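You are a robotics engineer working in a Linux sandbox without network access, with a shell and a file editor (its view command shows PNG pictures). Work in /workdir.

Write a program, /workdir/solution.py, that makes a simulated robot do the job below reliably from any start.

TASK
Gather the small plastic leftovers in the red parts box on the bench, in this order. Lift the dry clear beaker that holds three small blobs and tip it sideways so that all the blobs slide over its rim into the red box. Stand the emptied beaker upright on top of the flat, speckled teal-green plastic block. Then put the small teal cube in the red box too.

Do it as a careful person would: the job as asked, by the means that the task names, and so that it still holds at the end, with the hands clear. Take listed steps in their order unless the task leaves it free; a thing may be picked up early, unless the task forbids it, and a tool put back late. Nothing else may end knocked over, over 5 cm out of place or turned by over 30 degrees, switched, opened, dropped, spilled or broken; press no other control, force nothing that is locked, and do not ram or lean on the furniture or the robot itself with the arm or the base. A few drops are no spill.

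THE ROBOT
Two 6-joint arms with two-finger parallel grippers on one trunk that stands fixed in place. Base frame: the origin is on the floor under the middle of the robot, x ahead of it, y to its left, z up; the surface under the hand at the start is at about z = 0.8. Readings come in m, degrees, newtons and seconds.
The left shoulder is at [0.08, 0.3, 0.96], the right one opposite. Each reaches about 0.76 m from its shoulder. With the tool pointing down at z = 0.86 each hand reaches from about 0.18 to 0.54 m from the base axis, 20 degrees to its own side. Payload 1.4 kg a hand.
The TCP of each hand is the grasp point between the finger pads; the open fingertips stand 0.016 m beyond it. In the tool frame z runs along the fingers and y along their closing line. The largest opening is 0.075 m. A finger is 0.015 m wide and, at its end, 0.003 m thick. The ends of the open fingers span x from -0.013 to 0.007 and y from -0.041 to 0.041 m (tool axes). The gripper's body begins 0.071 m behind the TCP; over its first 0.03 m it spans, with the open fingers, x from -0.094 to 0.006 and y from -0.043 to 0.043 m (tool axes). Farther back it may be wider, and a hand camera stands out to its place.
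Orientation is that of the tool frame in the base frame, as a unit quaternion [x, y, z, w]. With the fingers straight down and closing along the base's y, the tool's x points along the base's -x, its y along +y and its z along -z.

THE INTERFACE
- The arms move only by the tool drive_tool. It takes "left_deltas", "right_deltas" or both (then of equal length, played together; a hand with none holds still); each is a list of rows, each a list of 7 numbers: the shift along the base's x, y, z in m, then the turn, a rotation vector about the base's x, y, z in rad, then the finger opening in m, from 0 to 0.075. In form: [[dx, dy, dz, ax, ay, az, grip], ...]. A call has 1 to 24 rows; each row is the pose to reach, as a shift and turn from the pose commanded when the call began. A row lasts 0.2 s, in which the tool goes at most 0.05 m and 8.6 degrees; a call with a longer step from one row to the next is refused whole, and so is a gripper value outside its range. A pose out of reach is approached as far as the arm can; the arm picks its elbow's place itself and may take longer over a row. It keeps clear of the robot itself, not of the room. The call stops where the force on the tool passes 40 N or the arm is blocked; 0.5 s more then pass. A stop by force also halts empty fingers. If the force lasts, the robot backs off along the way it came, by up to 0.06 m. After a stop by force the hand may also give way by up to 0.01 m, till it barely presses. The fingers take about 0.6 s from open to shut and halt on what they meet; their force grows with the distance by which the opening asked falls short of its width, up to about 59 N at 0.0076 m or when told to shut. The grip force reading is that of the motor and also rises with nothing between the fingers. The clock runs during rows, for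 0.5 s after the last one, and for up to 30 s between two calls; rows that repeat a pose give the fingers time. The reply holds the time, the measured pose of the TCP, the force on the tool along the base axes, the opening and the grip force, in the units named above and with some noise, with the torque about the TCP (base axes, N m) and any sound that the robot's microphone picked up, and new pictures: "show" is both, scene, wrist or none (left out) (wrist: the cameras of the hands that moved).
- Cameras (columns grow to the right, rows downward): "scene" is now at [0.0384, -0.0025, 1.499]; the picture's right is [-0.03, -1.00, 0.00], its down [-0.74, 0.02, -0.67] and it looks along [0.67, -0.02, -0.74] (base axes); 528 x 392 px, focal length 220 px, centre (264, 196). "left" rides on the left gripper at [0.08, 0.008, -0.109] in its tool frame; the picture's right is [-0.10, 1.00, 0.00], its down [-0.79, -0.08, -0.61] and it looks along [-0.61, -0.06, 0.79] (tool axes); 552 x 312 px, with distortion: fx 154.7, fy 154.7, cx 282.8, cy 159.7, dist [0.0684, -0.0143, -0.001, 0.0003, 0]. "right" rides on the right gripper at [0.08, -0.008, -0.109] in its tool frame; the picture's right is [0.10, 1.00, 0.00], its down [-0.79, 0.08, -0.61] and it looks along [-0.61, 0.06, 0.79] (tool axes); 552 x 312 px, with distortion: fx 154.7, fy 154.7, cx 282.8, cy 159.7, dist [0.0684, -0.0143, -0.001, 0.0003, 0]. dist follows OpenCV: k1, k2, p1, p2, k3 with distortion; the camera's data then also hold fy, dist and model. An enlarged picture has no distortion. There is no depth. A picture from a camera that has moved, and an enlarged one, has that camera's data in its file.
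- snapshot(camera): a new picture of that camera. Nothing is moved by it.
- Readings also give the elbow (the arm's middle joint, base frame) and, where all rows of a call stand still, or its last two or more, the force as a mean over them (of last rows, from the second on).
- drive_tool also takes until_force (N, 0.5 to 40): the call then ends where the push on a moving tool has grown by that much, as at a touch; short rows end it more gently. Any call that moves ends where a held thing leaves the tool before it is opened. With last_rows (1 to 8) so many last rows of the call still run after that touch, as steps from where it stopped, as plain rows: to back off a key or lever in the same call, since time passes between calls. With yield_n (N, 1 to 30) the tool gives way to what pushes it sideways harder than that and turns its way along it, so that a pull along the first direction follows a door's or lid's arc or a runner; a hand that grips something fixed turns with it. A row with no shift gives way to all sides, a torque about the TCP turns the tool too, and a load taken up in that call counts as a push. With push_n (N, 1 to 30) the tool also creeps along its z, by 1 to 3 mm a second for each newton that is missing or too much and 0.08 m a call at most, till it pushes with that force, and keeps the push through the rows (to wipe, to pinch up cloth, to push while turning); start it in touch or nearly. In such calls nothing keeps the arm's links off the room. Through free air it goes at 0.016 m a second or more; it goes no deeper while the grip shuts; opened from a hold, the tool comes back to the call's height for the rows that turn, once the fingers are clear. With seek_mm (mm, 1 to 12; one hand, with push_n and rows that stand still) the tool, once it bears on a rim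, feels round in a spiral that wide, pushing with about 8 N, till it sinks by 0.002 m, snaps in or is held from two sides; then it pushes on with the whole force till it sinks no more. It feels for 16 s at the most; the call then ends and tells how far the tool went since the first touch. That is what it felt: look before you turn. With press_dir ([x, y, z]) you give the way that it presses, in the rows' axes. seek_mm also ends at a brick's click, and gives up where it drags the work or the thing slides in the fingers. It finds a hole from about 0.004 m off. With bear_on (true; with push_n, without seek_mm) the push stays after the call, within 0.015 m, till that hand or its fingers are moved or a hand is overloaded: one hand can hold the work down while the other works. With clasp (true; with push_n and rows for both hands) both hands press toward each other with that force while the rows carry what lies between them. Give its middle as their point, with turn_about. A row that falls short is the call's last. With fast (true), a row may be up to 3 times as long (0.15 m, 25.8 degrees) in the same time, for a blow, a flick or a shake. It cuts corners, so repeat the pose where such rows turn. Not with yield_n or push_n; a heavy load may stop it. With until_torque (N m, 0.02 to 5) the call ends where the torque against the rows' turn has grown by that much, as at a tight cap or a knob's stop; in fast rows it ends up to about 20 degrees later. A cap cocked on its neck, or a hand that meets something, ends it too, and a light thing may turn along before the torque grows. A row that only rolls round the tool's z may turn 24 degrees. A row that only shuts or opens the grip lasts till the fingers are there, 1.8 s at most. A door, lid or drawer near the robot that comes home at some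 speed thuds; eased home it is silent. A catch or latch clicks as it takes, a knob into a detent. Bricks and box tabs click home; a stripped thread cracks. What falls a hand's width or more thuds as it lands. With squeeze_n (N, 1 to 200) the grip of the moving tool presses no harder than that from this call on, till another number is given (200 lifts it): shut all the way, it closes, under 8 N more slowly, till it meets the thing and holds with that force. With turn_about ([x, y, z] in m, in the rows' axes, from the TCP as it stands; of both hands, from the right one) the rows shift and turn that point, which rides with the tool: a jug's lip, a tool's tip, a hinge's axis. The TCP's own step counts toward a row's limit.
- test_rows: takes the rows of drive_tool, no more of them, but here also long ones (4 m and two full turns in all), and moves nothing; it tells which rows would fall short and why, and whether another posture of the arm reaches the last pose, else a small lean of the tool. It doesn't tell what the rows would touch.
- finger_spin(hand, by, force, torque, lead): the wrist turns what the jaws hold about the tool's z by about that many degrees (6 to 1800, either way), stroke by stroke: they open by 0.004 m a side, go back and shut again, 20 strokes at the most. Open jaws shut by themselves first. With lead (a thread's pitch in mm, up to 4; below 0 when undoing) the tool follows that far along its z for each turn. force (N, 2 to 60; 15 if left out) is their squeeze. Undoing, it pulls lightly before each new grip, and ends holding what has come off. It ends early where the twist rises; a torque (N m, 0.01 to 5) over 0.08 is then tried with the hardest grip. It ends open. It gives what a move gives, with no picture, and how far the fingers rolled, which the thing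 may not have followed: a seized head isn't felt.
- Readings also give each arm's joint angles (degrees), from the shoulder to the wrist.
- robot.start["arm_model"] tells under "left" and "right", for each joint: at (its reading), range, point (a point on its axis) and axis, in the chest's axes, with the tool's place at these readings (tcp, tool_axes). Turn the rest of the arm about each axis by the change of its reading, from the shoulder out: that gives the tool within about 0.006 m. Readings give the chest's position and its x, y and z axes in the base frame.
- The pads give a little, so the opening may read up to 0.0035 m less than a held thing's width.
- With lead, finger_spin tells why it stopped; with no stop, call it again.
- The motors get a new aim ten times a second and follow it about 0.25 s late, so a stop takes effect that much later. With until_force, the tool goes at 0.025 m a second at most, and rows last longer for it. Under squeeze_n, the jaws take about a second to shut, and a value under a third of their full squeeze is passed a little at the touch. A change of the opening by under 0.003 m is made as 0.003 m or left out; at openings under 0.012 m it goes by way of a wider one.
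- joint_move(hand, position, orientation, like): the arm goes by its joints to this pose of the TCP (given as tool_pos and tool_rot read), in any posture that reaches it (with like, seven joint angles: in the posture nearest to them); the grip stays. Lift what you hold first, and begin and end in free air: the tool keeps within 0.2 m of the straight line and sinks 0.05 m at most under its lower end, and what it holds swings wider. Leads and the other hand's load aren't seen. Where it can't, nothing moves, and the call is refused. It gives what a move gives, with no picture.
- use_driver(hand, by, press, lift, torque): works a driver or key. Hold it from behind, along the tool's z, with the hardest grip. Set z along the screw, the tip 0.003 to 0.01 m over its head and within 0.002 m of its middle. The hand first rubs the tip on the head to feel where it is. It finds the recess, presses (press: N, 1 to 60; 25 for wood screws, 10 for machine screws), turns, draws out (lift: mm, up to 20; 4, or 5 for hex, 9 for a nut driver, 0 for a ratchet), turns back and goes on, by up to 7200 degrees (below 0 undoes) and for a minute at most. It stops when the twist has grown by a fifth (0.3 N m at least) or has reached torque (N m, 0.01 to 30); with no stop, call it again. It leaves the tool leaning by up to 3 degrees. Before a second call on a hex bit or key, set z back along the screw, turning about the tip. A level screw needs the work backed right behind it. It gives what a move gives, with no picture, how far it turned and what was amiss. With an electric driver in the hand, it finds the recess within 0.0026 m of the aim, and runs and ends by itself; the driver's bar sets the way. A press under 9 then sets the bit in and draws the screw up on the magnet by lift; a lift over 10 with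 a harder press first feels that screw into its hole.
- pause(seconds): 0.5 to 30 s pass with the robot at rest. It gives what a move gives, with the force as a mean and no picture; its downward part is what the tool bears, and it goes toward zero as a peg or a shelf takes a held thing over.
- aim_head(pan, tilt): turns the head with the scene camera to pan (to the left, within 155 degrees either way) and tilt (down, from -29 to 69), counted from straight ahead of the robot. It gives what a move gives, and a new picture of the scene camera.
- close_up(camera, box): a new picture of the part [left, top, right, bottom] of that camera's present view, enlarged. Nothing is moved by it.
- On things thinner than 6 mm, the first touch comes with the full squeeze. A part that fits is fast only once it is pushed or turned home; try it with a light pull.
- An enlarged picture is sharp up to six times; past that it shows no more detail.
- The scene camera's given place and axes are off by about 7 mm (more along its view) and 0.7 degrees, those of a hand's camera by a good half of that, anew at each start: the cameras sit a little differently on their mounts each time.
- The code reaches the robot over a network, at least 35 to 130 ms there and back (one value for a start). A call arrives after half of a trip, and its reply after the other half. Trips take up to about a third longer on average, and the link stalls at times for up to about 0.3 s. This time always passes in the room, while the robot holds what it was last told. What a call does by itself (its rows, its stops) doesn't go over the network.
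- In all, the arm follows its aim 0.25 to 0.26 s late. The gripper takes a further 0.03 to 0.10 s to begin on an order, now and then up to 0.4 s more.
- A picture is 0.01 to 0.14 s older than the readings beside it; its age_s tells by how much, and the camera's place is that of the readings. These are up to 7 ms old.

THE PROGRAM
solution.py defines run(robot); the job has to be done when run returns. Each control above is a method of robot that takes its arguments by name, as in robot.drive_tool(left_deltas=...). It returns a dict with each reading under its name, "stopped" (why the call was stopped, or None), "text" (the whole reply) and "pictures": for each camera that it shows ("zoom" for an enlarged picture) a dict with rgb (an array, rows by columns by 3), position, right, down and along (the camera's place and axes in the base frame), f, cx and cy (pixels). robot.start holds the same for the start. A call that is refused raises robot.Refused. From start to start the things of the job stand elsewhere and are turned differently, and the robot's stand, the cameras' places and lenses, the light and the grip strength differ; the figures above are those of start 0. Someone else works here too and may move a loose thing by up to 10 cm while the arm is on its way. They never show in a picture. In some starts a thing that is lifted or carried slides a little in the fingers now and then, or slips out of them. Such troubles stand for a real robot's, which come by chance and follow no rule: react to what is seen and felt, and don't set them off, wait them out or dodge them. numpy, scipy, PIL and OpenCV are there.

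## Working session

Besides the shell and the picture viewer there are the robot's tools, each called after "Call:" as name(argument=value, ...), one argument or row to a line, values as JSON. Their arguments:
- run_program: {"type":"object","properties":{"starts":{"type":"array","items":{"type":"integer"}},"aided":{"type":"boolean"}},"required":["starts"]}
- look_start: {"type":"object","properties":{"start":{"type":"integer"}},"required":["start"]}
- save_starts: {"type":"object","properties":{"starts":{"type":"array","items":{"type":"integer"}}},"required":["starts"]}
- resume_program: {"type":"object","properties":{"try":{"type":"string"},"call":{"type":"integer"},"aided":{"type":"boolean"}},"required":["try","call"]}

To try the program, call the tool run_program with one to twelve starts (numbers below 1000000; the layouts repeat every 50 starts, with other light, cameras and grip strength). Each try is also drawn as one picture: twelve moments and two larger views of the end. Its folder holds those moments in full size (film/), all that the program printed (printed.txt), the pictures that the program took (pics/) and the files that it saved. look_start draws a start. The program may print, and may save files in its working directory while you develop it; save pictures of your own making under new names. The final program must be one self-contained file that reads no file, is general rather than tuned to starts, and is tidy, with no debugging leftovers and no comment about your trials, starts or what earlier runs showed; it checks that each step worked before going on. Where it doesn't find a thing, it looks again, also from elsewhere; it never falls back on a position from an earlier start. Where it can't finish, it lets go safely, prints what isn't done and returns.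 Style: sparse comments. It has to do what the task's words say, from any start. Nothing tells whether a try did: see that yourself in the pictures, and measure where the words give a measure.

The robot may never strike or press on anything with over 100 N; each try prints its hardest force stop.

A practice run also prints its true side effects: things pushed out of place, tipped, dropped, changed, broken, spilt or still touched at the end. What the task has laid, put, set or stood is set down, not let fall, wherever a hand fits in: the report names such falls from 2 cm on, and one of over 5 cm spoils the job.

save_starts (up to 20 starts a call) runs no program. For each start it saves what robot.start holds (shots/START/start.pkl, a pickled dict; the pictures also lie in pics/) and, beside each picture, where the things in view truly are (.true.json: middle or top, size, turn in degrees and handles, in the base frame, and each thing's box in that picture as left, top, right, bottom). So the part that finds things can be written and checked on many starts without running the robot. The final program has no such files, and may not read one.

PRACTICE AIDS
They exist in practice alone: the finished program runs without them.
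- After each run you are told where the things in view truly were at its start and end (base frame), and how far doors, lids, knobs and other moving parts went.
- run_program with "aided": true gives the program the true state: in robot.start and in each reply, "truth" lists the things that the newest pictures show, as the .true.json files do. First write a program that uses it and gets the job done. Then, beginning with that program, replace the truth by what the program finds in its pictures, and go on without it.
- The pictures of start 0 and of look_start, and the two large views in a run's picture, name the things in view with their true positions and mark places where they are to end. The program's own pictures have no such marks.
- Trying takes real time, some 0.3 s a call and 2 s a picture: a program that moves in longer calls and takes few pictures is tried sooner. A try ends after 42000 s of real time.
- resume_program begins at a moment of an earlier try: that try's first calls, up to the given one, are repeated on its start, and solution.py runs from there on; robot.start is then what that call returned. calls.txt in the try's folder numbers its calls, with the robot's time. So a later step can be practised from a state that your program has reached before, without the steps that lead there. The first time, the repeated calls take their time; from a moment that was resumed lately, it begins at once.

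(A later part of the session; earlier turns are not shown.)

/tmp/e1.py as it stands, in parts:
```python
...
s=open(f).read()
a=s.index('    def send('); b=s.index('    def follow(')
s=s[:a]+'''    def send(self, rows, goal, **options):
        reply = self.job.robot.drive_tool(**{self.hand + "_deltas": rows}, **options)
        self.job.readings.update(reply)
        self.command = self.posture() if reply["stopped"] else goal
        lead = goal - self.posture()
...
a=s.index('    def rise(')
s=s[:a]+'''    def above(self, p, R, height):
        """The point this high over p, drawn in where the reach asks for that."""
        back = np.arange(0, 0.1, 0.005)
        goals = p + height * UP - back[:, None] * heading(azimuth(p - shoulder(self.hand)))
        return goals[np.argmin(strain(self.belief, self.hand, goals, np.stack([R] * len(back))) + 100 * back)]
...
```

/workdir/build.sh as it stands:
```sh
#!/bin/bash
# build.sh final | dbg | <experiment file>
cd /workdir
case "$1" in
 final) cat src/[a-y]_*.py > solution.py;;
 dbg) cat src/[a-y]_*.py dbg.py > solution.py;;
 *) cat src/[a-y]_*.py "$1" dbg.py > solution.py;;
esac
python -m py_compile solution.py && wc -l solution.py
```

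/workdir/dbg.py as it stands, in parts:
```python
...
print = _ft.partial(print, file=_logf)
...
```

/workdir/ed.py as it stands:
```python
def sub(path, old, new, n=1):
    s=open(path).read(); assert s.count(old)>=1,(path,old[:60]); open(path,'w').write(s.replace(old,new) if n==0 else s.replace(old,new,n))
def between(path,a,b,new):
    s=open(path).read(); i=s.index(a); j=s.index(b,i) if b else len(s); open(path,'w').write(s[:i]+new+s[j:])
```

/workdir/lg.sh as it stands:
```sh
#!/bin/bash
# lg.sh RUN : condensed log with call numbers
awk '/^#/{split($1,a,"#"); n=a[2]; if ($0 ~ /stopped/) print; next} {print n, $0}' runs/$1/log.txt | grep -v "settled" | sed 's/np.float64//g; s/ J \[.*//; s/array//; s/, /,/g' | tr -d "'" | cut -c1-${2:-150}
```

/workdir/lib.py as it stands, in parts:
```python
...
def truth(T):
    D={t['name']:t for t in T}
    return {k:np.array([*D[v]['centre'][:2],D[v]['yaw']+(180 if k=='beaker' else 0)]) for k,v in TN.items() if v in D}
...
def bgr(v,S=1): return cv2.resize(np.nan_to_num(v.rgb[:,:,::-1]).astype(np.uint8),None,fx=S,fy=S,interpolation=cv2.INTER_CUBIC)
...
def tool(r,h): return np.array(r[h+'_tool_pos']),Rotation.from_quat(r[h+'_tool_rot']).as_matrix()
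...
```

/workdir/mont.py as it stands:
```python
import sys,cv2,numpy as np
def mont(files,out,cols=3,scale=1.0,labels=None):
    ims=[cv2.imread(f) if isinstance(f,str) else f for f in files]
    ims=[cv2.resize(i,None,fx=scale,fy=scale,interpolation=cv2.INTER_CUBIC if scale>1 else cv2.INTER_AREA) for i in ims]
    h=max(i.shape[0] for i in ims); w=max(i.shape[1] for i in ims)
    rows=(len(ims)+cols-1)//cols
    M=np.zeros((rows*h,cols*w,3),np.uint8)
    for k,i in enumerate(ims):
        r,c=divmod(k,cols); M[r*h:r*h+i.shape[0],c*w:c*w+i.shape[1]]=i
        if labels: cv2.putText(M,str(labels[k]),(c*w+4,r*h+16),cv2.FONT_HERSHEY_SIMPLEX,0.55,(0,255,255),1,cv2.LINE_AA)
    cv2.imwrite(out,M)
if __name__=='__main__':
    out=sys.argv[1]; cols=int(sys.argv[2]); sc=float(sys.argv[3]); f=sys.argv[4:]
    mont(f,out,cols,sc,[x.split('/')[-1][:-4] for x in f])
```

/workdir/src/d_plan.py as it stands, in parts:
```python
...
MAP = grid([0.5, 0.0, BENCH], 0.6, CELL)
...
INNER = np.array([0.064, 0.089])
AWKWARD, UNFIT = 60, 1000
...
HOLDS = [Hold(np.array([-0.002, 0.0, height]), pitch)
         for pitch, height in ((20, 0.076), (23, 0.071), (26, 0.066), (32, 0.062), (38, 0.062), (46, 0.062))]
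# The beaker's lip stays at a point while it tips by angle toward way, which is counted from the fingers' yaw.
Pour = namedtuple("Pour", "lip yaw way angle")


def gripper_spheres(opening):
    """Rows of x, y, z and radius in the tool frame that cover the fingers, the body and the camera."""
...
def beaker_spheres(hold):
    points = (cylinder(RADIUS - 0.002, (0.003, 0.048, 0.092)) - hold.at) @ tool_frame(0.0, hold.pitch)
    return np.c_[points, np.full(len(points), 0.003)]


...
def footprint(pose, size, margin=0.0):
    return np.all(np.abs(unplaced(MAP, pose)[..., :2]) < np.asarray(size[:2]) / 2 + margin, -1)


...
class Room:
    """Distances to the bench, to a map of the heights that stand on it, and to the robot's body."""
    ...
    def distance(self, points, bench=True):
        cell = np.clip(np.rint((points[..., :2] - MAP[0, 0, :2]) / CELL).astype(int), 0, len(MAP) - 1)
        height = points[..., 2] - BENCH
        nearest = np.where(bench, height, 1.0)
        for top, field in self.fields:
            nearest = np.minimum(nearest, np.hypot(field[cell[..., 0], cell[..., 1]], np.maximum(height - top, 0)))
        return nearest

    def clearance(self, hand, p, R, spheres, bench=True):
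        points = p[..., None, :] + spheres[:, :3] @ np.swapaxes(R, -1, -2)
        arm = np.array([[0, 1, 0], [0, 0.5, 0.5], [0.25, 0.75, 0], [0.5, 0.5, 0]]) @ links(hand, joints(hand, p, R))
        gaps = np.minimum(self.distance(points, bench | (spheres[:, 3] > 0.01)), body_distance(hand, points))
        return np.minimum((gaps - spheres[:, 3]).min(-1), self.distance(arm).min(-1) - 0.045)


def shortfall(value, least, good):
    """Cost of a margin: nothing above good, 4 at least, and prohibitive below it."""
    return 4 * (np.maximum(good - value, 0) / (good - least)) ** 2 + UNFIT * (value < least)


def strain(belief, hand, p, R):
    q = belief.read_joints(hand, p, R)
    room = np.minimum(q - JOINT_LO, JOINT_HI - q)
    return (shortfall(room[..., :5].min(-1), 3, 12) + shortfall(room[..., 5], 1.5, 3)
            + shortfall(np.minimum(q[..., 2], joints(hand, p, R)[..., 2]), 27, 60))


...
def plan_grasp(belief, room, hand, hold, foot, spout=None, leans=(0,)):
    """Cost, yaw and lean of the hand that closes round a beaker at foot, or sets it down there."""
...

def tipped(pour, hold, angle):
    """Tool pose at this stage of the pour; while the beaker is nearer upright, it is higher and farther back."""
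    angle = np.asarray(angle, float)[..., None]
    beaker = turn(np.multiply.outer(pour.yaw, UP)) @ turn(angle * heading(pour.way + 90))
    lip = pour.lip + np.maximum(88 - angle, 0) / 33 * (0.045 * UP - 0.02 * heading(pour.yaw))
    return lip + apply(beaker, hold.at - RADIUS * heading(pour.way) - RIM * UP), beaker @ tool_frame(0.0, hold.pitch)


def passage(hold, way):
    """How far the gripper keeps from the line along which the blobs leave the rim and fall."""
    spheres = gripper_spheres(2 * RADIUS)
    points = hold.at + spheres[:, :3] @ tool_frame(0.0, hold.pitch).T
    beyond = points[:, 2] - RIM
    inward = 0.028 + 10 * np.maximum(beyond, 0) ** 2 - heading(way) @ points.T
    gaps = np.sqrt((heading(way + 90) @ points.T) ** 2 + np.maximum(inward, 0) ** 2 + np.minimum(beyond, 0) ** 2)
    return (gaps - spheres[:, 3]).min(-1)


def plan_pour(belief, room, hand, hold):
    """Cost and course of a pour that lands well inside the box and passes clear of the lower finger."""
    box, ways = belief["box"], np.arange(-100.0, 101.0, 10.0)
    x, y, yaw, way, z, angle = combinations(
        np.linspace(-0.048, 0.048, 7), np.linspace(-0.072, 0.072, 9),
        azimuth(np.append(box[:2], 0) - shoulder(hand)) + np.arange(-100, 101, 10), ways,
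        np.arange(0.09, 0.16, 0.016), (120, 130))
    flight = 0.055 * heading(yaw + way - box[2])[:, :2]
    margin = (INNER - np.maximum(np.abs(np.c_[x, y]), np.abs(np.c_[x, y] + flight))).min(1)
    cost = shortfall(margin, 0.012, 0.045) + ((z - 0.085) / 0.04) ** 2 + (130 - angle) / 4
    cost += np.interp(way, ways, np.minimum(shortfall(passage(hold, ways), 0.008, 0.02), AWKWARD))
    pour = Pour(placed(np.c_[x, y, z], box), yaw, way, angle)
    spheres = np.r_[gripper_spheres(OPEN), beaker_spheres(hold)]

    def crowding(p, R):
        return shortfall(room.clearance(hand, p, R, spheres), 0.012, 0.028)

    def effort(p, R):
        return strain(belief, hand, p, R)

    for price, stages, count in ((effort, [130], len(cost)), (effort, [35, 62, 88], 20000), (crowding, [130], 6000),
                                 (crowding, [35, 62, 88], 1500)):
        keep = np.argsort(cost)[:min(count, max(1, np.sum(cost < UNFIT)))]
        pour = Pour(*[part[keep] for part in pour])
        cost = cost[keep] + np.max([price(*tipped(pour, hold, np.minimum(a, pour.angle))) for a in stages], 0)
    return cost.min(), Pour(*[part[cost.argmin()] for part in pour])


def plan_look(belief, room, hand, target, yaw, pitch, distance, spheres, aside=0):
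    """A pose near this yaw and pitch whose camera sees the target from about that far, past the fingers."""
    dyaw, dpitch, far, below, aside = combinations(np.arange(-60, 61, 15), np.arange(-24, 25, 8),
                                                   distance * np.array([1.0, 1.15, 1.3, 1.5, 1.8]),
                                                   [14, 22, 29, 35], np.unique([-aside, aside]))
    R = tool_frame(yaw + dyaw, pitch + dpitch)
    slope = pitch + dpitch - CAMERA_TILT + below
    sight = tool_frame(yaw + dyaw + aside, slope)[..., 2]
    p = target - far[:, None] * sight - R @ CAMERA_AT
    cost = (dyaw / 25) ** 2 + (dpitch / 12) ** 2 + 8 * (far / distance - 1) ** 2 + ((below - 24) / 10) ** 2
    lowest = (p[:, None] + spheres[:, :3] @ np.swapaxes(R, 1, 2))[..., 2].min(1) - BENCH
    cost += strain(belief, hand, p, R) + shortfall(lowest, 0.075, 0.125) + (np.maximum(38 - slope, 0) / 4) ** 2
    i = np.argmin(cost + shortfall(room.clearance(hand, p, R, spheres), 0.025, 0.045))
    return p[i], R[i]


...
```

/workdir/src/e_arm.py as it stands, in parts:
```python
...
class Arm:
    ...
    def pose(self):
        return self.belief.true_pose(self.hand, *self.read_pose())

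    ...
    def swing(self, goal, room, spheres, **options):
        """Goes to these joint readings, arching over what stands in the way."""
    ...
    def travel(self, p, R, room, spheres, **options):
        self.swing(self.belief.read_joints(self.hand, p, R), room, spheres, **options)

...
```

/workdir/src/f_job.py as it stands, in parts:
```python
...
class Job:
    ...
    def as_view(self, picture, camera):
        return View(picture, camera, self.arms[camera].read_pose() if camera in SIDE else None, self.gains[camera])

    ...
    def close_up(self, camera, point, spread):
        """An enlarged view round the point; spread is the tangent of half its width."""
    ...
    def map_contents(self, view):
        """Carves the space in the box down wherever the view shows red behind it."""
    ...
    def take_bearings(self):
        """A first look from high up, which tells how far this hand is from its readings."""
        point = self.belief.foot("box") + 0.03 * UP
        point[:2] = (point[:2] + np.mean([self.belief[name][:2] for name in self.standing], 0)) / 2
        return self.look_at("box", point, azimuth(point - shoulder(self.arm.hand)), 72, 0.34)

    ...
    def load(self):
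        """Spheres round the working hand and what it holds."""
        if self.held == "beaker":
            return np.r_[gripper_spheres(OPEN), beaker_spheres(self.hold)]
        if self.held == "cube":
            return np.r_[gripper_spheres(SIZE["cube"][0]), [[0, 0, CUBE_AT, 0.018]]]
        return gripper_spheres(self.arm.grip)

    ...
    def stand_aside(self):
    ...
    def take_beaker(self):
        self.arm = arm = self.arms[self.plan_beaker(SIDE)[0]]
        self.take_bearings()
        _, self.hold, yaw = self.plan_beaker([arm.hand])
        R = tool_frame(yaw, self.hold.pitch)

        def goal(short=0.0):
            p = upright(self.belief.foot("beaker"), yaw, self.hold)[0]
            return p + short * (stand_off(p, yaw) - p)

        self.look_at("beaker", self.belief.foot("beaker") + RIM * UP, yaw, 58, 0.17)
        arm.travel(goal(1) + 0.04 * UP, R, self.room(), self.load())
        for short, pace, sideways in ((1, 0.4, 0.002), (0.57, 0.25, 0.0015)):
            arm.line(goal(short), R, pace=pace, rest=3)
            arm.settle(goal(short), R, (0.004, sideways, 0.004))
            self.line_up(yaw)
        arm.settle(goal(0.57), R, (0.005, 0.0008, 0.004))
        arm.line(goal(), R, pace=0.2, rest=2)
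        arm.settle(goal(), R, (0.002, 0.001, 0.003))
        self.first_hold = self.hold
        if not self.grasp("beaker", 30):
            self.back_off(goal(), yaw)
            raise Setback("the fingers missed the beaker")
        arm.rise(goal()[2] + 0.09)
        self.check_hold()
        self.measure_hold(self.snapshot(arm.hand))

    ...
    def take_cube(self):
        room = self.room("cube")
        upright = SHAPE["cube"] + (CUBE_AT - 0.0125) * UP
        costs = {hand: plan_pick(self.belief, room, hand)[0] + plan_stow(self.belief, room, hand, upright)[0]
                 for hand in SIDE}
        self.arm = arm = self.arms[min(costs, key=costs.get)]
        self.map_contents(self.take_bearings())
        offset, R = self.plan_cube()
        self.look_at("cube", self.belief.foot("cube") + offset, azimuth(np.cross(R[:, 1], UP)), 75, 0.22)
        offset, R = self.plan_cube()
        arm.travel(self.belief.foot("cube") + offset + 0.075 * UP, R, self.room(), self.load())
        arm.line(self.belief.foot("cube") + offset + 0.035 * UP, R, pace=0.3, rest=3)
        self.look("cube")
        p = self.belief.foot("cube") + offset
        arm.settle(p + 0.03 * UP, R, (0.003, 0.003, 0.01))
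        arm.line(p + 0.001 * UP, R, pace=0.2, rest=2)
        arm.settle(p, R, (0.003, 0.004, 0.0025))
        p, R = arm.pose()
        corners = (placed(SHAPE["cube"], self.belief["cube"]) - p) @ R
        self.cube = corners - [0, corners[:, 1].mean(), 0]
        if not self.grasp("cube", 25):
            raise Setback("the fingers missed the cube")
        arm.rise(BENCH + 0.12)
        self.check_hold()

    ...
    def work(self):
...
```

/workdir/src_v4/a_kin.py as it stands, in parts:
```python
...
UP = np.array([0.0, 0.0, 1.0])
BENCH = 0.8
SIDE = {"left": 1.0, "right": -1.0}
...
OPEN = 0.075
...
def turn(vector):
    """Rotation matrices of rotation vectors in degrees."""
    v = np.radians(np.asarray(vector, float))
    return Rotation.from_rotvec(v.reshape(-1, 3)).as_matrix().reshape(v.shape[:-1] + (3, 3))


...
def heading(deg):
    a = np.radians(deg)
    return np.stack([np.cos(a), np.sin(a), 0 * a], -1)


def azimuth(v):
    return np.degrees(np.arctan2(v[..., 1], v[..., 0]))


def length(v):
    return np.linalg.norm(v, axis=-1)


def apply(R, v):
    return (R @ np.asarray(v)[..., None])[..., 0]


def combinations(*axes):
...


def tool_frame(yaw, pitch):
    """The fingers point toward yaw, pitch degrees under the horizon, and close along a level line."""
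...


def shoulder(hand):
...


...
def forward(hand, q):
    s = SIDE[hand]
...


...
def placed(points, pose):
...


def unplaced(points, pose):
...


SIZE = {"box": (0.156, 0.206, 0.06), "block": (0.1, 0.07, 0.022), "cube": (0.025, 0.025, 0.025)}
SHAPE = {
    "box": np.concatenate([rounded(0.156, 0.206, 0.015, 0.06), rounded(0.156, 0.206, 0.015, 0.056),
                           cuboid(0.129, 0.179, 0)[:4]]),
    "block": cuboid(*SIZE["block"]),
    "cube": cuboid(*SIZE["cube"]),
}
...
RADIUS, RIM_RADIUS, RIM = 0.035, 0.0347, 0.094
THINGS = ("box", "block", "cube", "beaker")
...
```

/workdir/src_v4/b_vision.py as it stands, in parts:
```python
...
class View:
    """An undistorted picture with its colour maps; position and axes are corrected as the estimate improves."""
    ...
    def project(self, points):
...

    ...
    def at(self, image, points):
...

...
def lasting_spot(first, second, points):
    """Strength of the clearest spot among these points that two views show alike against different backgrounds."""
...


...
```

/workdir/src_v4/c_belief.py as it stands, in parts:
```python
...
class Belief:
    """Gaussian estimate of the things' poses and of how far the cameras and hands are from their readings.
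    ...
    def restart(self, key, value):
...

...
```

```bash
cd /workdir && ./lg.sh 025_start60 | grep -v agree | sed -n 2,42p | cut -c1-110 | grep -v glass; sed -n '/^def lasting_spot/,/^def find_spout/p' src/b_vision.py; cat pv.py; grep -n close_up runs/025_start60/log.txt | sed -n 5,10p
```

```text
7 == take_beaker
7   plan_beaker (left,Hold(at=([-0.002, 0.   , 0.066]),pitch=26),(-16.105700746957826))
9   plan_beaker (left,Hold(at=([-0.002, 0.   , 0.066]),pitch=26),(-15.93408496874002))
24   hold [-0.8 -0.  63.3] 25.1
24 == pour
24   pour 11.8 [0.048 0.018 0.138] [-63. -60. 120.]
27   hold [-1.1  0.  63.1] 27.3
35   hold [-2.   0.  62.3] 31.0
35   spot 0.54
35 Setback: a blob is still in the beaker
39   survey {box: [0.669,-0.089,133.293],block: [0.444,0.083,147.239],cube: [0.343,0.026,18.802]} 0.0 False
39 == pour
39   pour 66.5 [0.016 0.    0.154] [ -43. -100.  120.]
42   hold [-5.7 -0.  72.8] 30.4
42   pour 66.8 [0.016 0.    0.154] [ -43. -100.  120.]
45   hold [-3.7 -0.  73.2] 31.9
51   hold [-4.2 -0.  73.7] 31.3
54 Setback: the beaker has to be taken anew
59   survey {box: [0.669,-0.09,133.239],block: [0.444,0.082,147.135],cube: [0.343,0.025,18.742],beaker: [0.697
59 == take_beaker
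59   plan_beaker (left,Hold(at=([-0.002, 0.   , 0.066]),pitch=26),(-16.538892905781598))
61   plan_beaker (left,Hold(at=([-0.002, 0.   , 0.066]),pitch=26),(-16.46772387270941))
77   hold [-1.   0.  64.1] 24.6
77 == pour
77   pour 11.3 [0.048 0.018 0.138] [-63. -60. 120.]
80   hold [-0.5 -0.  62.9] 24.8
90   hold [-1.  -0.  63.4] 28.5
90   spot 0.54
def lasting_spot(first, second, points):
    """Strength of the clearest spot among these points that two views show alike against different backgrounds."""
    a, b = spots(first), spots(second)
    alike = ((a * b).sum(-1) > 0) & (length(first.chroma - second.chroma) < 0.05)
    return (cv2.erode(np.minimum(length(a), length(b)) * alike, disc(0.02 * second.f)) * second.cover(points)).max()


def find_spout(view, rim):
import pickle,sys,cv2,numpy as np
from mont import mont
# pv.py run cols scale calls...
L=pickle.load(open(f'runs/{sys.argv[1]}/log.pkl','rb')); cols=int(sys.argv[2]); sc=float(sys.argv[3])
sel=[int(a) for a in sys.argv[4:] if '-' not in a]+[i for a in sys.argv[4:] if '-' in a for i in range(int(a.split('-')[0]),int(a.split('-')[1])+1)]
ims=[];lab=[]
for i,(n,k,r) in enumerate(L):
    if i and isinstance(r,dict) and (not sel or i in sel):
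        for c,p in (r.get('pictures') or {}).items():
            im=np.ascontiguousarray(p['rgb'][:,:,::-1])
            if k.get('camera') in('left','right'): im=np.ascontiguousarray(im[::-1,::-1])
            ims.append(im); lab.append(f"{i} {k.get('camera',c)}")
mont(ims,'v/a.png',cols,sc,lab)
29:#18 close_up
54:#32 close_up
56:#34 close_up
64:#38 close_up
65:#39 close_up
97:#57 close_up
```

```bash
cd /workdir && python pv.py 025_start60 2 1.0 32 34 87 89; sed -n '/^def spots/,/^def lasting_spot/p' src/b_vision.py; ./lg.sh 025_start60 | grep -v agree | sed -n 43,70p | cut -c1-110 | grep -v glass
```

```text
def spots(view):
    """How much each pixel's colour differs from what lies round it, once the thin white print is rubbed out."""
    tone = (46 * np.log(np.clip(np.nan_to_num(view.rgb), 1, 255))).astype(np.uint8)
    tone = cv2.morphologyEx(tone, cv2.MORPH_OPEN, disc(0.035 * view.f))
    near, wide = [cv2.medianBlur(tone, int(size * view.f) | 1) / 46 for size in (0.02, 0.16)]
    return (near - wide).astype(np.float32)


def lasting_spot(first, second, points):
90 Setback: a blob is still in the beaker
94   survey {box: [0.669,-0.089,133.297],block: [0.444,0.083,147.23],cube: [0.342,0.026,18.2]} 0.0 False
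94 == pour
94   pour 66.1 [0.016 0.    0.154] [ -43. -100.  120.]
97   hold [-4.8 -0.  66.4] 31.7
104   hold [-3.6 -0.  62.1] 30.1
104   spot 0.07
104 == stand_beaker
106   hold [-4.2 -0.  63.7] 32.5
109   hold [-5.1 -0.  64. ] 33.0
115   hold [-4.6 -0.  64.1] 33.5
123   survey {box: [0.667,-0.088,133.2],block: [0.443,0.085,147.093],cube: [0.341,0.027,19.599],beaker: [0.443
123 == take_cube
123   stow 2018.5 [-0.023 -0.05   0.025] [ 0.23 -0.25 -0.94]
123   stow 7.2 [-0.024  0.044  0.025] [ 0.54  0.37 -0.75]
133 == stow_cube
135   stow 9.5 [-0.024  0.046  0.031] [ 0.54  0.37 -0.75]
154   survey {box: [0.669,-0.088,133.295],block: [0.443,0.084,147.072],beaker: [0.444,0.085,252.0]} 0.022 True
```

View /workdir/v/a.png

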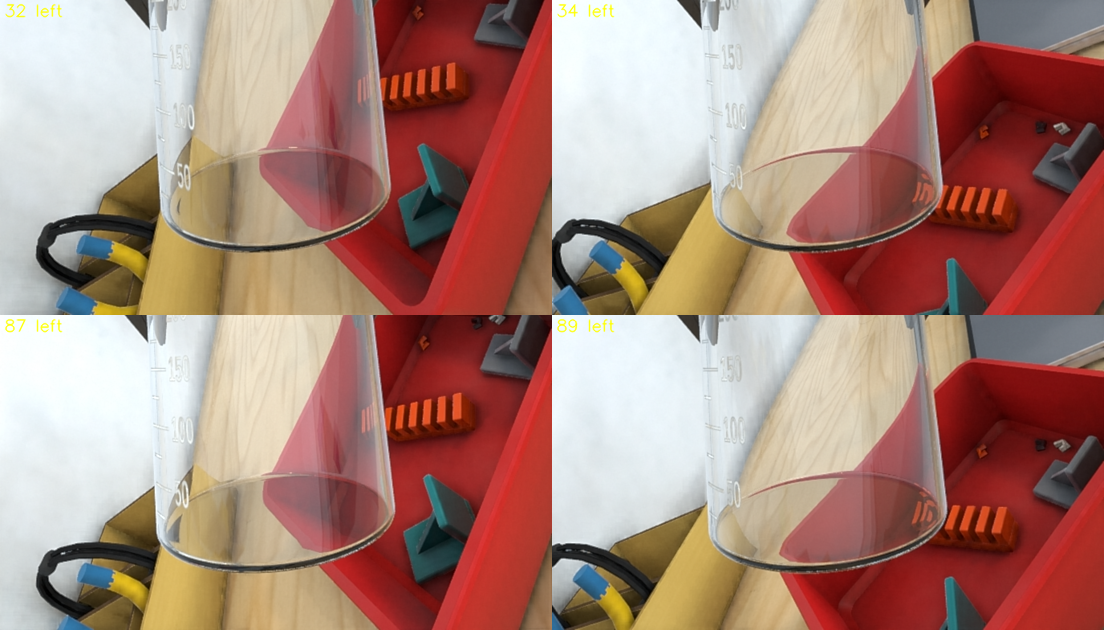

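```bash
cd /workdir && cat > x3.py <<'E'


def _exp(robot):
    job = Job(robot); arm = job.arms["right"]
    job.stand_aside()
    r = robot.aim_head(pan=-10, tilt=45); job.wide["scene"] = job.as_view(r["pictures"]["scene"], "scene")
    room = Room(np.zeros(MAP.shape[:2])); sp = gripper_spheres(OPEN)
    for yaw, pitch, roll in ((75, 10, 0), (75, 10, 45), (75, 10, 90), (75, 10, -45), (75, 10, -100), (100, -20, 0)):
        R = tool_frame(yaw, pitch) @ turn(roll * UP)
        c = np.array([0.42, -0.08, 1.13])
        p = c + R @ np.array([0.044, 0, 0.06])
        try:
            arm.travel(p, R, room, sp, rest=4)
        except Setback as e:
            print(e)
        job.close_up("scene", c, 0.3)
Job.work = lambda s: _exp(s.robot)
E
./build.sh x3.py
```

```text
1537 solution.py
```

Call:
run_program(
  starts=[0],
  aided=true,
)

```text
start 0: the program ran to its end; ended at 39 s after 18 calls; force stops 0; side effects: none; picture: runs/026_start0/film.png
truly, at the start (base frame, m): lab beaker middle [0.48, 0.078, 0.847], turned 28.0 degrees; red parts box middle [0.564, -0.099, 0.83], turned 88.0 degrees; printed block middle [0.425, 0.205, 0.811], turned -90.0 degrees; test cube middle [0.409, -0.16, 0.812], turned 172.0 degrees; laptop lid middle [0.454, -0.436, 0.813], turned to -0.0 degrees (shut 0.0, open 125.0); laptop middle [0.454, -0.436, 0.805], turned -90.0 degrees; sponge middle [0.56, 0.18, 0.816]; printed bracket middle [0.503, -0.117, 0.821], turned 138.0 degrees; used print sheet middle [0.618, 0.375, 0.801], turned -90.0 degrees; cable comb middle [0.565, -0.079, 0.811], turned 113.0 degrees; printed bracket middle [0.623, -0.121, 0.821], turned 88.0 degrees; printed pot middle [0.655, 0.54, 0.822], turned -90.0 degrees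; glue stick middle [0.76, 0.2, 0.848], turned -90.0 degrees; beaker of water middle [0.8, 0.285, 0.847], turned -90.0 degrees
truly, at the end (base frame, m): lab beaker middle [0.48, 0.078, 0.847], turned 28.0 degrees; red parts box middle [0.564, -0.099, 0.83], turned 88.0 degrees; printed block middle [0.425, 0.205, 0.811], turned -90.0 degrees; test cube middle [0.409, -0.16, 0.812], turned 172.0 degrees; printed bracket middle [0.503, -0.117, 0.821], turned 138.0 degrees; cable comb middle [0.565, -0.079, 0.811], turned 113.0 degrees; sponge middle [0.56, 0.18, 0.816]; printed bracket middle [0.623, -0.121, 0.821], turned 88.0 degrees; used print sheet middle [0.618, 0.375, 0.801], turned -90.0 degrees; printed pot middle [0.655, 0.54, 0.822], turned -90.0 degrees; pliers handle middle [0.817, -0.069, 0.876], turned to 0.0 degrees (shut 0.0, open 28.0); small pliers middle [0.817, -0.091, 0.86], turned -90.0 degrees; glue stick middle [0.76, 0.2, 0.848], turned -90.0 degrees
truly, parts that move: laptop lid turns from 0 (shut) to 125 (open) degrees: -0 at the start, -0 to -0 on the way, -0 at the end; pliers handle turns from 0 (shut) to 28 (open) degrees: 0 at the start, 0 to 0 on the way, 0 at the end
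```

```bash
cd /workdir && ./build.sh dbg && cat > t38.py <<'E'
from lib import *
L=pickle.load(open('runs/026_start0/log.pkl','rb')); ims=[]; last=None
sp=gripper_spheres(OPEN)
for i,(n,k,r) in enumerate(L):
    if 'right_tool_pos' in r: last=r
    if n=='close_up':
        v=View(r['pictures']['zoom'],'scene',None,np.ones(3)); im=bgr(v,1)
        im=(255*(im/255.)**0.6).astype(np.uint8)
        p,R=tool(last,'right'); P=p+sp[:,:3]@R.T; uv=v.project(P); d=length(P-v.position)
        for u,dd,s in zip(uv,d,sp): cv2.circle(im,(int(u[0]),int(u[1])),max(2,int(s[3]/dd*v.f)),(0,255,0),1)
        ims.append(im)
mont(ims,'v/a.png',3,1.0,None)
E
python t38.py
```

```text
1520 solution.py
```

View /workdir/v/a.png

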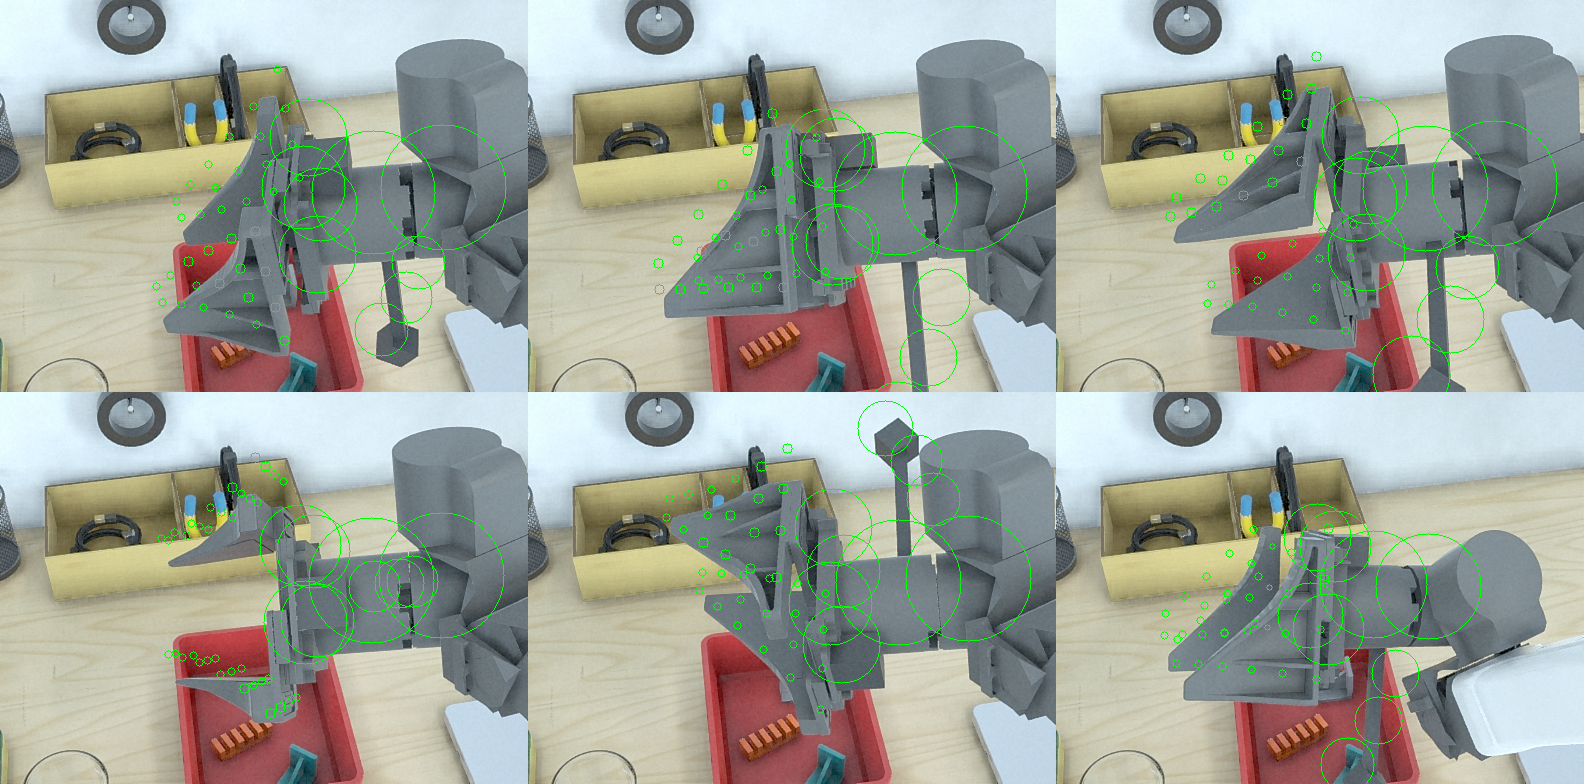

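```bash
cd /workdir && cat > x3.py <<'E'


def _exp(robot):
    job = Job(robot); arm = job.arms["right"]
    job.stand_aside()
    room = Room(np.zeros(MAP.shape[:2])); sp = gripper_spheres(OPEN)
    eye = np.array([0.04, 0, 1.5])
    rng = np.random.default_rng(0)
    q = rng.uniform([0, -30, 20, -80, 10, -100], [50, 50, 130, 80, 170, 100], (200000, 6))
    p, R = forward("right", q); d = eye - p
    c = (d / length(d)[:, None] * R[..., 2]).sum(1) - 10 * (length(d) < 0.33) - 10 * (p[:, 2] > 1.45) - 10 * (p[:, 2] < 1.05) - 10 * (p[:, 0] < 0.3)
    i = c.argmax(); print(c[i], q[i], p[i])
    d = p[i] - eye
    r = robot.aim_head(pan=float(azimuth(d)), tilt=float(np.degrees(np.arcsin(-d[2] / length(d))))); job.wide["scene"] = job.as_view(r["pictures"]["scene"], "scene")
    for roll in (0, 90):
        g = q[i].copy(); g[5] = roll
        arm.swing(g, room, sp, rest=4)
        P, RR = arm.pose()
        job.close_up("scene", P + RR @ [-0.044, 0, -0.05], 0.25)
Job.work = lambda s: _exp(s.robot)
E
./build.sh x3.py
```

```text
1540 solution.py
```

Call:
run_program(
  starts=[0],
  aided=true,
)

```text
start 0: the program ran to its end; ended at 24 s after 10 calls; force stops 0; side effects: none; picture: runs/027_start0/film.png
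truly, at the start (base frame, m): lab beaker middle [0.48, 0.078, 0.847], turned 28.0 degrees; red parts box middle [0.564, -0.099, 0.83], turned 88.0 degrees; printed block middle [0.425, 0.205, 0.811], turned -90.0 degrees; test cube middle [0.409, -0.16, 0.812], turned 172.0 degrees; laptop lid middle [0.454, -0.436, 0.813], turned to -0.0 degrees (shut 0.0, open 125.0); laptop middle [0.454, -0.436, 0.805], turned -90.0 degrees; sponge middle [0.56, 0.18, 0.816]; printed bracket middle [0.503, -0.117, 0.821], turned 138.0 degrees; used print sheet middle [0.618, 0.375, 0.801], turned -90.0 degrees; cable comb middle [0.565, -0.079, 0.811], turned 113.0 degrees; printed bracket middle [0.623, -0.121, 0.821], turned 88.0 degrees; printed pot middle [0.655, 0.54, 0.822], turned -90.0 degrees; glue stick middle [0.76, 0.2, 0.848], turned -90.0 degrees; beaker of water middle [0.8, 0.285, 0.847], turned -90.0 degrees
truly, at the end (base frame, m): lab beaker middle [0.48, 0.078, 0.847], turned 28.0 degrees; red parts box middle [0.564, -0.099, 0.83], turned 88.0 degrees; printed block middle [0.425, 0.205, 0.811], turned -90.0 degrees; test cube middle [0.409, -0.16, 0.812], turned 172.0 degrees; used print sheet middle [0.618, 0.375, 0.801], turned -90.0 degrees; sponge middle [0.56, 0.18, 0.816]; printed pot middle [0.655, 0.54, 0.822], turned -90.0 degrees
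truly, parts that move: laptop lid turns from 0 (shut) to 125 (open) degrees: -0 at the start, -0 to -0 on the way, -0 at the end
```

```bash
cd /workdir && ./build.sh dbg && head -5 runs/027_start0/log.txt | cut -c1-200; sed -i 's/026_start0/027_start0/; s/a.png.,3,1.0/a.png'"'"',2,1.4/' t38.py && python t38.py
```

```text
1520 solution.py
#1 t2.7 l n8 d[ 0.3 -0.  89.3] p[0.3939, 0.3, 0.9787] q[ 0 25 75 81 90  0] F[-2.8, -1.2, -1.2] gap 0.075 0.1 
#2 t5.3 l n10 d[-68.1 124.4  94.5] p[0.3272, 0.4238, 1.0729] q[-25 -10  95  65  90   0] F[3.8, -0.6, 5.0] gap 0.075 0.0 
#3 t7.8 r n9 d[ 0.4  0.  92.9] p[0.3967, -0.3002, 0.9793] q[ 0 25 75 81 90  0] F[-2.3, 0.1, 0.1] gap 0.075 0.0 
#4 t10.4 r n10 d[ -71.3 -123.8   93.9] p[0.3272, -0.4235, 1.0723] q[-25 -10  95  65  90   0] F[3.5, 0.5, 1.8] gap 0.075 0.1 
0.468208250800518 [  1.1463 -26.1469 124.6524 -76.3563  28.988  -62.3058] [ 0.3024 -0.1685  1.3872]
```

View /workdir/v/a.png

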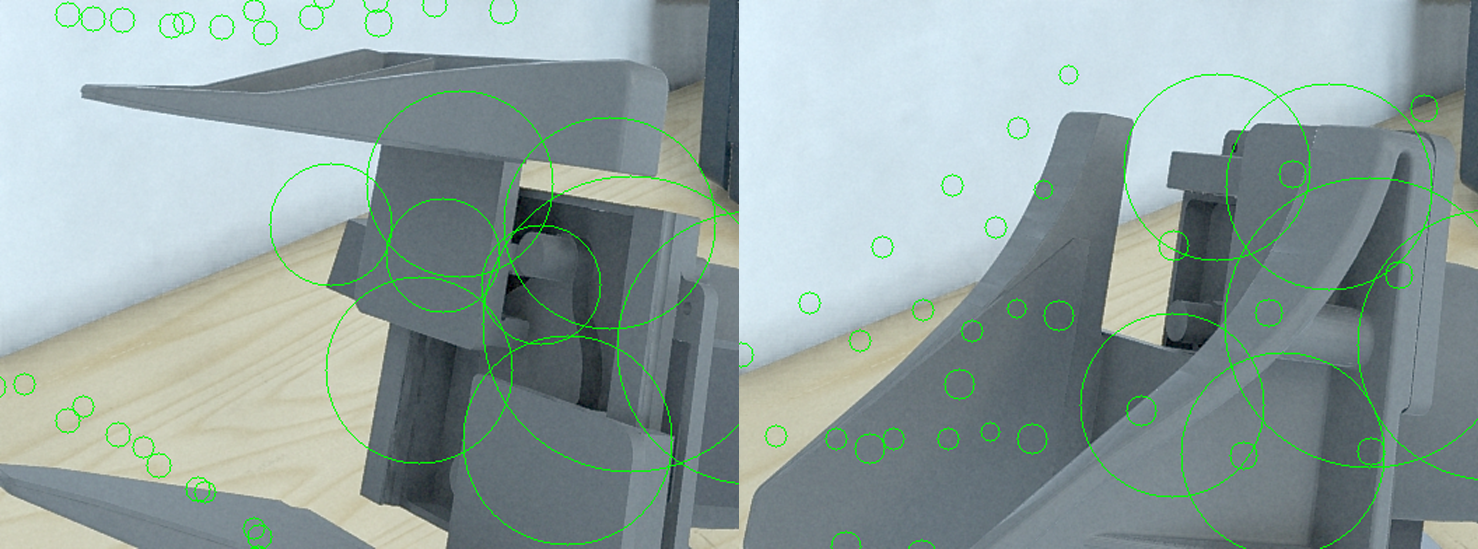

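```bash
cd /workdir && export OMP_NUM_THREADS=1 OPENBLAS_NUM_THREADS=1 && python - <<'E'
from ed import *
between('src/d_plan.py','def tipped(','def passage(','''def tipped(pour, hold, angle):
    """Tool pose at this stage of the pour; the lip is lowest at the tilt at which the blobs begin to slide."""
    angle = np.asarray(angle, float)[..., None]
    beaker = turn(np.multiply.outer(pour.yaw, UP)) @ turn(angle * heading(pour.way + 90))
    lip = pour.lip + np.maximum(SLIDING - 15 - angle, 0) / 35 * (0.06 * UP - 0.02 * heading(pour.yaw))
    lip = lip + 0.0014 * np.maximum(angle - SLIDING, 0) * UP
    return lip + apply(beaker, hold.at - RADIUS * heading(pour.way) - RIM * UP), beaker @ tool_frame(0.0, hold.pitch)


''')
sub('src/d_plan.py','''Pour = namedtuple("Pour", "lip yaw way angle")
''','''Pour = namedtuple("Pour", "lip yaw way angle")
SLIDING = 108
''')
between('src/d_plan.py','def plan_pour(','def plan_look(','''def plan_pour(belief, room, hand, hold):
    """Cost and course of a pour that falls a short way onto free floor and passes clear of the lower finger."""
    box, ways = belief["box"], np.arange(-100.0, 101.0, 10.0)
    spheres = np.r_[gripper_spheres(OPEN), beaker_spheres(hold)]
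    x, y, yaw, way, angle = combinations(
        np.linspace(-0.048, 0.048, 7), np.linspace(-0.072, 0.072, 9),
        azimuth(np.append(box[:2], 0) - shoulder(hand)) + np.arange(-100, 101, 10), ways, (120, 130))
    lip, flight = placed(np.c_[x, y, 0 * x], box), 0.045 * heading(yaw + way)
    margin = np.minimum(*[(INNER - np.abs(unplaced(p, box)[:, :2])).min(1) for p in (lip, lip + flight)])
    cost = shortfall(margin, 0.012, 0.045) + (130 - angle) / 4
    cost += shortfall(room.distance(lip + 0.7 * flight, bench=False), -0.01, 0.02)
    cost += np.interp(way, ways, np.minimum(shortfall(passage(hold, ways), 0.008, 0.02), AWKWARD))

    def crowding(p, R):
        return shortfall(room.clearance(hand, p, R, spheres), 0.01, 0.024)

    def effort(p, R):
        return strain(belief, hand, p, R)

    heights = np.arange(0.075, 0.14, 0.008)
    pour = Pour((lip[:, None] + np.outer(heights, UP)).reshape(-1, 3), *np.repeat([yaw, way, angle], len(heights), 1))
    cost = (cost[:, None] + ZW * (heights - 0.075)).ravel()
    for price, stages, count in ((effort, [130], len(cost)), (effort, [35, 62, 92], 30000), (crowding, [SLIDING], 15000),
                                 (crowding, [35, 62, 92, 130], 1500)):
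        keep = np.argsort(cost)[:min(count, max(1, np.sum(cost < UNFIT)))]
        pour = Pour(*[part[keep] for part in pour])
        cost = cost[keep] + np.max([price(*tipped(pour, hold, np.minimum(a, pour.angle))) for a in stages], 0)
    return cost.min(), Pour(*[part[cost.argmin()] for part in pour])


ZW = 200


''')
E
cat > t39.py <<'E'
from lib import *
import lib
def heights(T,th):
    H=np.zeros(MAP.shape[:2],np.float32)
    for t in th:
        if t['name']=='sponge': H[footprint([*t['centre'][:2],0],(0.1,0.07))]=0.035
        if t['name']=='laptop': H[footprint([*t['centre'][:2],0],(0.22,0.31))]=0.035
    for n in SHAPE: H[footprint(T[n],SIZE[n])]=SIZE[n][2]
    H[footprint(T['box'],2*INNER+.006)]=0
    for t in th:
        if t['name'] in('printed bracket','cable comb'): H[footprint([*t['centre'][:2],t['yaw']],t['size'],.003)]=0.036 if 'bra' in t['name'] else 0.025
    return H
out=[];Z=[]
for s in eval(sys.argv[1]):
    th=json.load(open(f'shots/{s}/pics/000_scene.true.json'))['things']; T=truth(th); b=Belief()
    for n in THINGS: b.restart(n,T[n])
    room=Room(heights(T,th)); t0=time.time(); best=None
    for h in SIDE:
        for H in HOLDS:
            g=plan_grasp(b,room,h,H,np.r_[T['beaker'][:2],BENCH],T['beaker'][2]); pl=plan_grasp(b,room,h,H,np.r_[T['block'][:2],BENCH+.022])
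            c=2*g[0]+pl[0]+300*(H.at[2]-.062)
            if c>=1000 or best and c>best[0]: continue
            po=plan_pour(b,room,h,H); c+=po[0]
            if best is None or c<best[0]: best=(c,H,g,pl,po,h)
    c,H,g,pl,po,h=best; P=po[1]; sp=np.r_[gripper_spheres(OPEN), beaker_spheres(H)]
    cl=room.clearance(h,*tipped(P,H,np.arange(35,P.angle+1,2.5)),sp).min()
    out.append(f"{s} {h[0]} {c:.0f} p{H.pitch:.0f} po{po[0]:.0f} z{(P.lip[2]-.8)*1e3:.0f} w{P.way:.0f} a{P.angle:.0f} cl{cl*1e3:.0f} free{room.distance(P.lip*[1,1,0]+BENCH*UP+.03*heading(P.yaw+P.way),bench=False)*1e3:.0f} {time.time()-t0:.0f}s"); Z.append(P.lip[2]-.8)
for i in range(0,len(out),3): print(' | '.join(out[i:i+3]))
print(np.mean(Z))
E
(python t39.py "range(0,24,2)" > /tmp/a.txt & python t39.py "range(25,37)" > /tmp/b.txt; wait); cat /tmp/a.txt /tmp/b.txt
```

```text
0 r 2 p32 po2 z75 w20 a130 cl18 free18 9s | 2 r 3 p32 po1 z75 w-30 a130 cl23 free3 9s | 4 r 3 p32 po3 z75 w-30 a130 cl17 free10 9s
6 r 6 p32 po2 z75 w20 a130 cl18 free14 7s | 8 r 7 p26 po4 z91 w40 a130 cl21 free14 7s | 10 l 18 p26 po16 z99 w60 a120 cl19 free16 3s
12 r 5 p32 po4 z83 w-30 a130 cl18 free9 11s | 14 r 2 p32 po1 z75 w30 a130 cl20 free7 12s | 16 r 5 p26 po1 z75 w-20 a130 cl19 free10 6s
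18 r 4 p32 po4 z83 w-40 a130 cl20 free5 6s | 20 r 5 p32 po5 z83 w40 a130 cl17 free7 8s | 22 r 6 p32 po6 z91 w40 a130 cl19 free20 7s
0.08166666666666662
25 r 6 p26 po4 z83 w40 a130 cl17 free20 7s | 26 r 7 p32 po4 z83 w40 a130 cl17 free21 9s | 27 r 3 p32 po1 z75 w30 a130 cl19 free9 8s
28 r 10 p23 po4 z83 w40 a130 cl16 free18 5s | 29 r 3 p32 po3 z83 w-40 a130 cl21 free12 11s | 30 r 6 p32 po6 z91 w-40 a130 cl20 free18 9s
31 r 16 p26 po10 z91 w50 a120 cl18 free20 5s | 32 r 16 p26 po14 z99 w-50 a120 cl21 free0 6s | 33 r 13 p23 po5 z83 w40 a130 cl21 free20 6s
34 r 3 p32 po3 z83 w40 a130 cl19 free16 8s | 35 r 2 p32 po2 z75 w20 a130 cl18 free13 12s | 36 r 13 p26 po11 z91 w-50 a120 cl21 free18 6s
0.08499999999999996
```

```bash
cd /workdir && export OMP_NUM_THREADS=1 && python - <<'E'
from ed import *
sub('src/d_plan.py','ZW * (heights','200 * (heights')
sub('src/d_plan.py','''ZW = 200


''','')
sub('src/f_job.py','''        self.take_bearings()
        _, self.hold''','''        self.map_contents(self.take_bearings())
        _, self.hold''')
E
sed -n 1,75p src/b_vision.py; sed -n '/^def blob_area/,/^def spots/p' src/b_vision.py; ls t*.py | xargs grep -l lasting_spot
```

```text
# ---------------------------------------------------------------- pictures

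def sample(image, uv):
    at = np.nan_to_num(uv, nan=-9.0).astype(np.float32).reshape(-1, uv.shape[-2], 2) - 0.5
    out = cv2.remap(image, at, None, cv2.INTER_LINEAR, borderMode=cv2.BORDER_CONSTANT, borderValue=(np.nan,) * 4)
    return out.reshape(uv.shape[:-1] + image.shape[2:])


def grid(middle, half, step):
    """A level square of points; rows run along x and columns along y."""
    s = np.arange(-half, half + step / 2, step)
    return np.stack(np.broadcast_arrays(s[:, None], s[None], 0.0), -1) + middle


def disc(width):
    return cv2.getStructuringElement(cv2.MORPH_ELLIPSE, (int(width) | 1,) * 2)


class View:
    """An undistorted picture with its colour maps; position and axes are corrected as the estimate improves."""

    def __init__(self, picture, camera, tool=None, gains=1.0):
        self.camera, self.tool = camera, tool
        self.f, self.centre = picture["f"], np.array([picture["cx"], picture["cy"]])
        self.position = np.array(picture["position"], float)
        self.axes = np.stack([picture[k] for k in ("right", "down", "along")], 1).astype(float)
        self.given = self.position, self.axes
        rgb = (np.asarray(picture["rgb"]) * gains).astype(np.float32)
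        if picture.get("dist") is not None:
            K = np.array([[self.f, 0, self.centre[0] - 0.5], [0, picture["fy"], self.centre[1] - 0.5], [0, 0, 1]])
            u, v = cv2.initUndistortRectifyMap(K, np.asarray(picture["dist"], float), None, K, rgb.shape[1::-1],
                                               cv2.CV_32FC1)
            rgb = sample(rgb, np.dstack([u, v]) + 0.5)
        self.rgb = rgb
        smooth = cv2.GaussianBlur(rgb, (0, 0), 0.7)
        self.chroma = smooth / (smooth.sum(-1, keepdims=True) + 12.0)
        r, g, b = cv2.split(self.chroma)
        teal = np.clip((np.minimum(g, b) - r + 0.02) / 0.2, 0, 1)
        self.score = {"box": np.clip((r - g - 0.08) / 0.34, 0, 1), "block": teal, "cube": teal,
                      "fingers": np.clip(1.4 - smooth.max(-1) / 116, 0, 1)}
        self.grey = np.log(smooth.mean(-1) + 8)
        self.wood = ((r - b > 0.08) & (r - g > 0.02) & (r - g < 0.14) & (smooth[..., 0] > 50)).astype(np.float32)

    def depth(self, points):
        return (points - self.position) @ self.axes[:, 2]

    def project(self, points):
        d = (points - self.position) @ self.axes
        return self.centre + self.f * d[..., :2] / np.maximum(d[..., 2:], 1e-3)

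    def on_plane(self, uv, z):
        ray = self.axes @ np.append((uv - self.centre) / self.f, 1.0)
        return self.position + ray * (z - self.position[2]) / min(ray[2], -1e-3)

    def at(self, image, points):
        return sample(image, self.project(points))

    def cover(self, points):
        """Mask of the pixels within the hull of these points."""
        mask = np.zeros(self.grey.shape, np.uint8)
        if self.depth(points).min() > 0.02:
            cv2.fillConvexPoly(mask, cv2.convexHull(self.project(points).astype(np.int32)), 1)
        return mask > 0

    def veil(self, mask):
        for image in (self.wood, self.score["box"], self.score["block"]):
            image[mask] = np.nan

    def dark_parts(self):
        dark = (self.score["fingers"] > 0.6) & (self.score["box"] < 0.2) & (self.score["block"] < 0.35)
        return cv2.dilate(cv2.erode(dark.astype(np.uint8), np.ones((7, 7), np.uint8)), np.ones((13, 13), np.uint8)) > 0

    def normals(self, points, tangents):
def blob_area(view, foot):
    """Area in mm2 of small orange or dark spots on the bottom of a beaker that stands at foot."""
    points = grid(foot + 0.006 * UP, 0.04, 0.0005)
    r, g, _ = cv2.split(np.nan_to_num(view.at(view.chroma, points)))
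    orange = cv2.morphologyEx(r - g, cv2.MORPH_TOPHAT, disc(29)) > 0.12
    dark = cv2.morphologyEx(np.nan_to_num(view.at(view.grey, points)), cv2.MORPH_BLACKHAT, disc(29)) > 0.5
    inside = length((points - foot)[..., :2]) < 0.031
    return 0.25 * np.sum((orange | dark) & inside)


def spots(view):
```

```bash
cd /workdir && export OMP_NUM_THREADS=1 && python - <<'E'
from ed import *
sub('src/b_vision.py','''    alike = ((a * b).sum(-1) > 0) & (length(first.chroma - second.chroma) < 0.05)
''','''    r, g, blue = cv2.split(second.chroma)
    box = (r - g > 0.1) & (g - blue < 0.03)
    alike = ((a * b).sum(-1) > 0) & (length(first.chroma - second.chroma) < 0.05) & ~box
''')
E
cat > t40.py <<'E'
import rep,sys,numpy as np,lib
for run in sys.argv[1:]:
    ns,rb=rep.load(run); old=ns['lasting_spot']; out=[]
    def f(*a):
        out.append((round(float(old(*a)),2),round(float(lib.lasting_spot(*a)),2)))
        if out[-1][0]<0.5: raise KeyboardInterrupt
        return old(*a)
    ns['lasting_spot']=f
    try: ns['Job'](rb).work()
    except KeyboardInterrupt: pass
    print(run,out)
E
python t40.py 025_start60 025_start78; ./build.sh dbg
```

```text
025_start60 [(0.54, 0.33), (0.54, 0.27), (0.07, 0.07)]
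025_start78 [(0.17, 0.09)]
1526 solution.py
```

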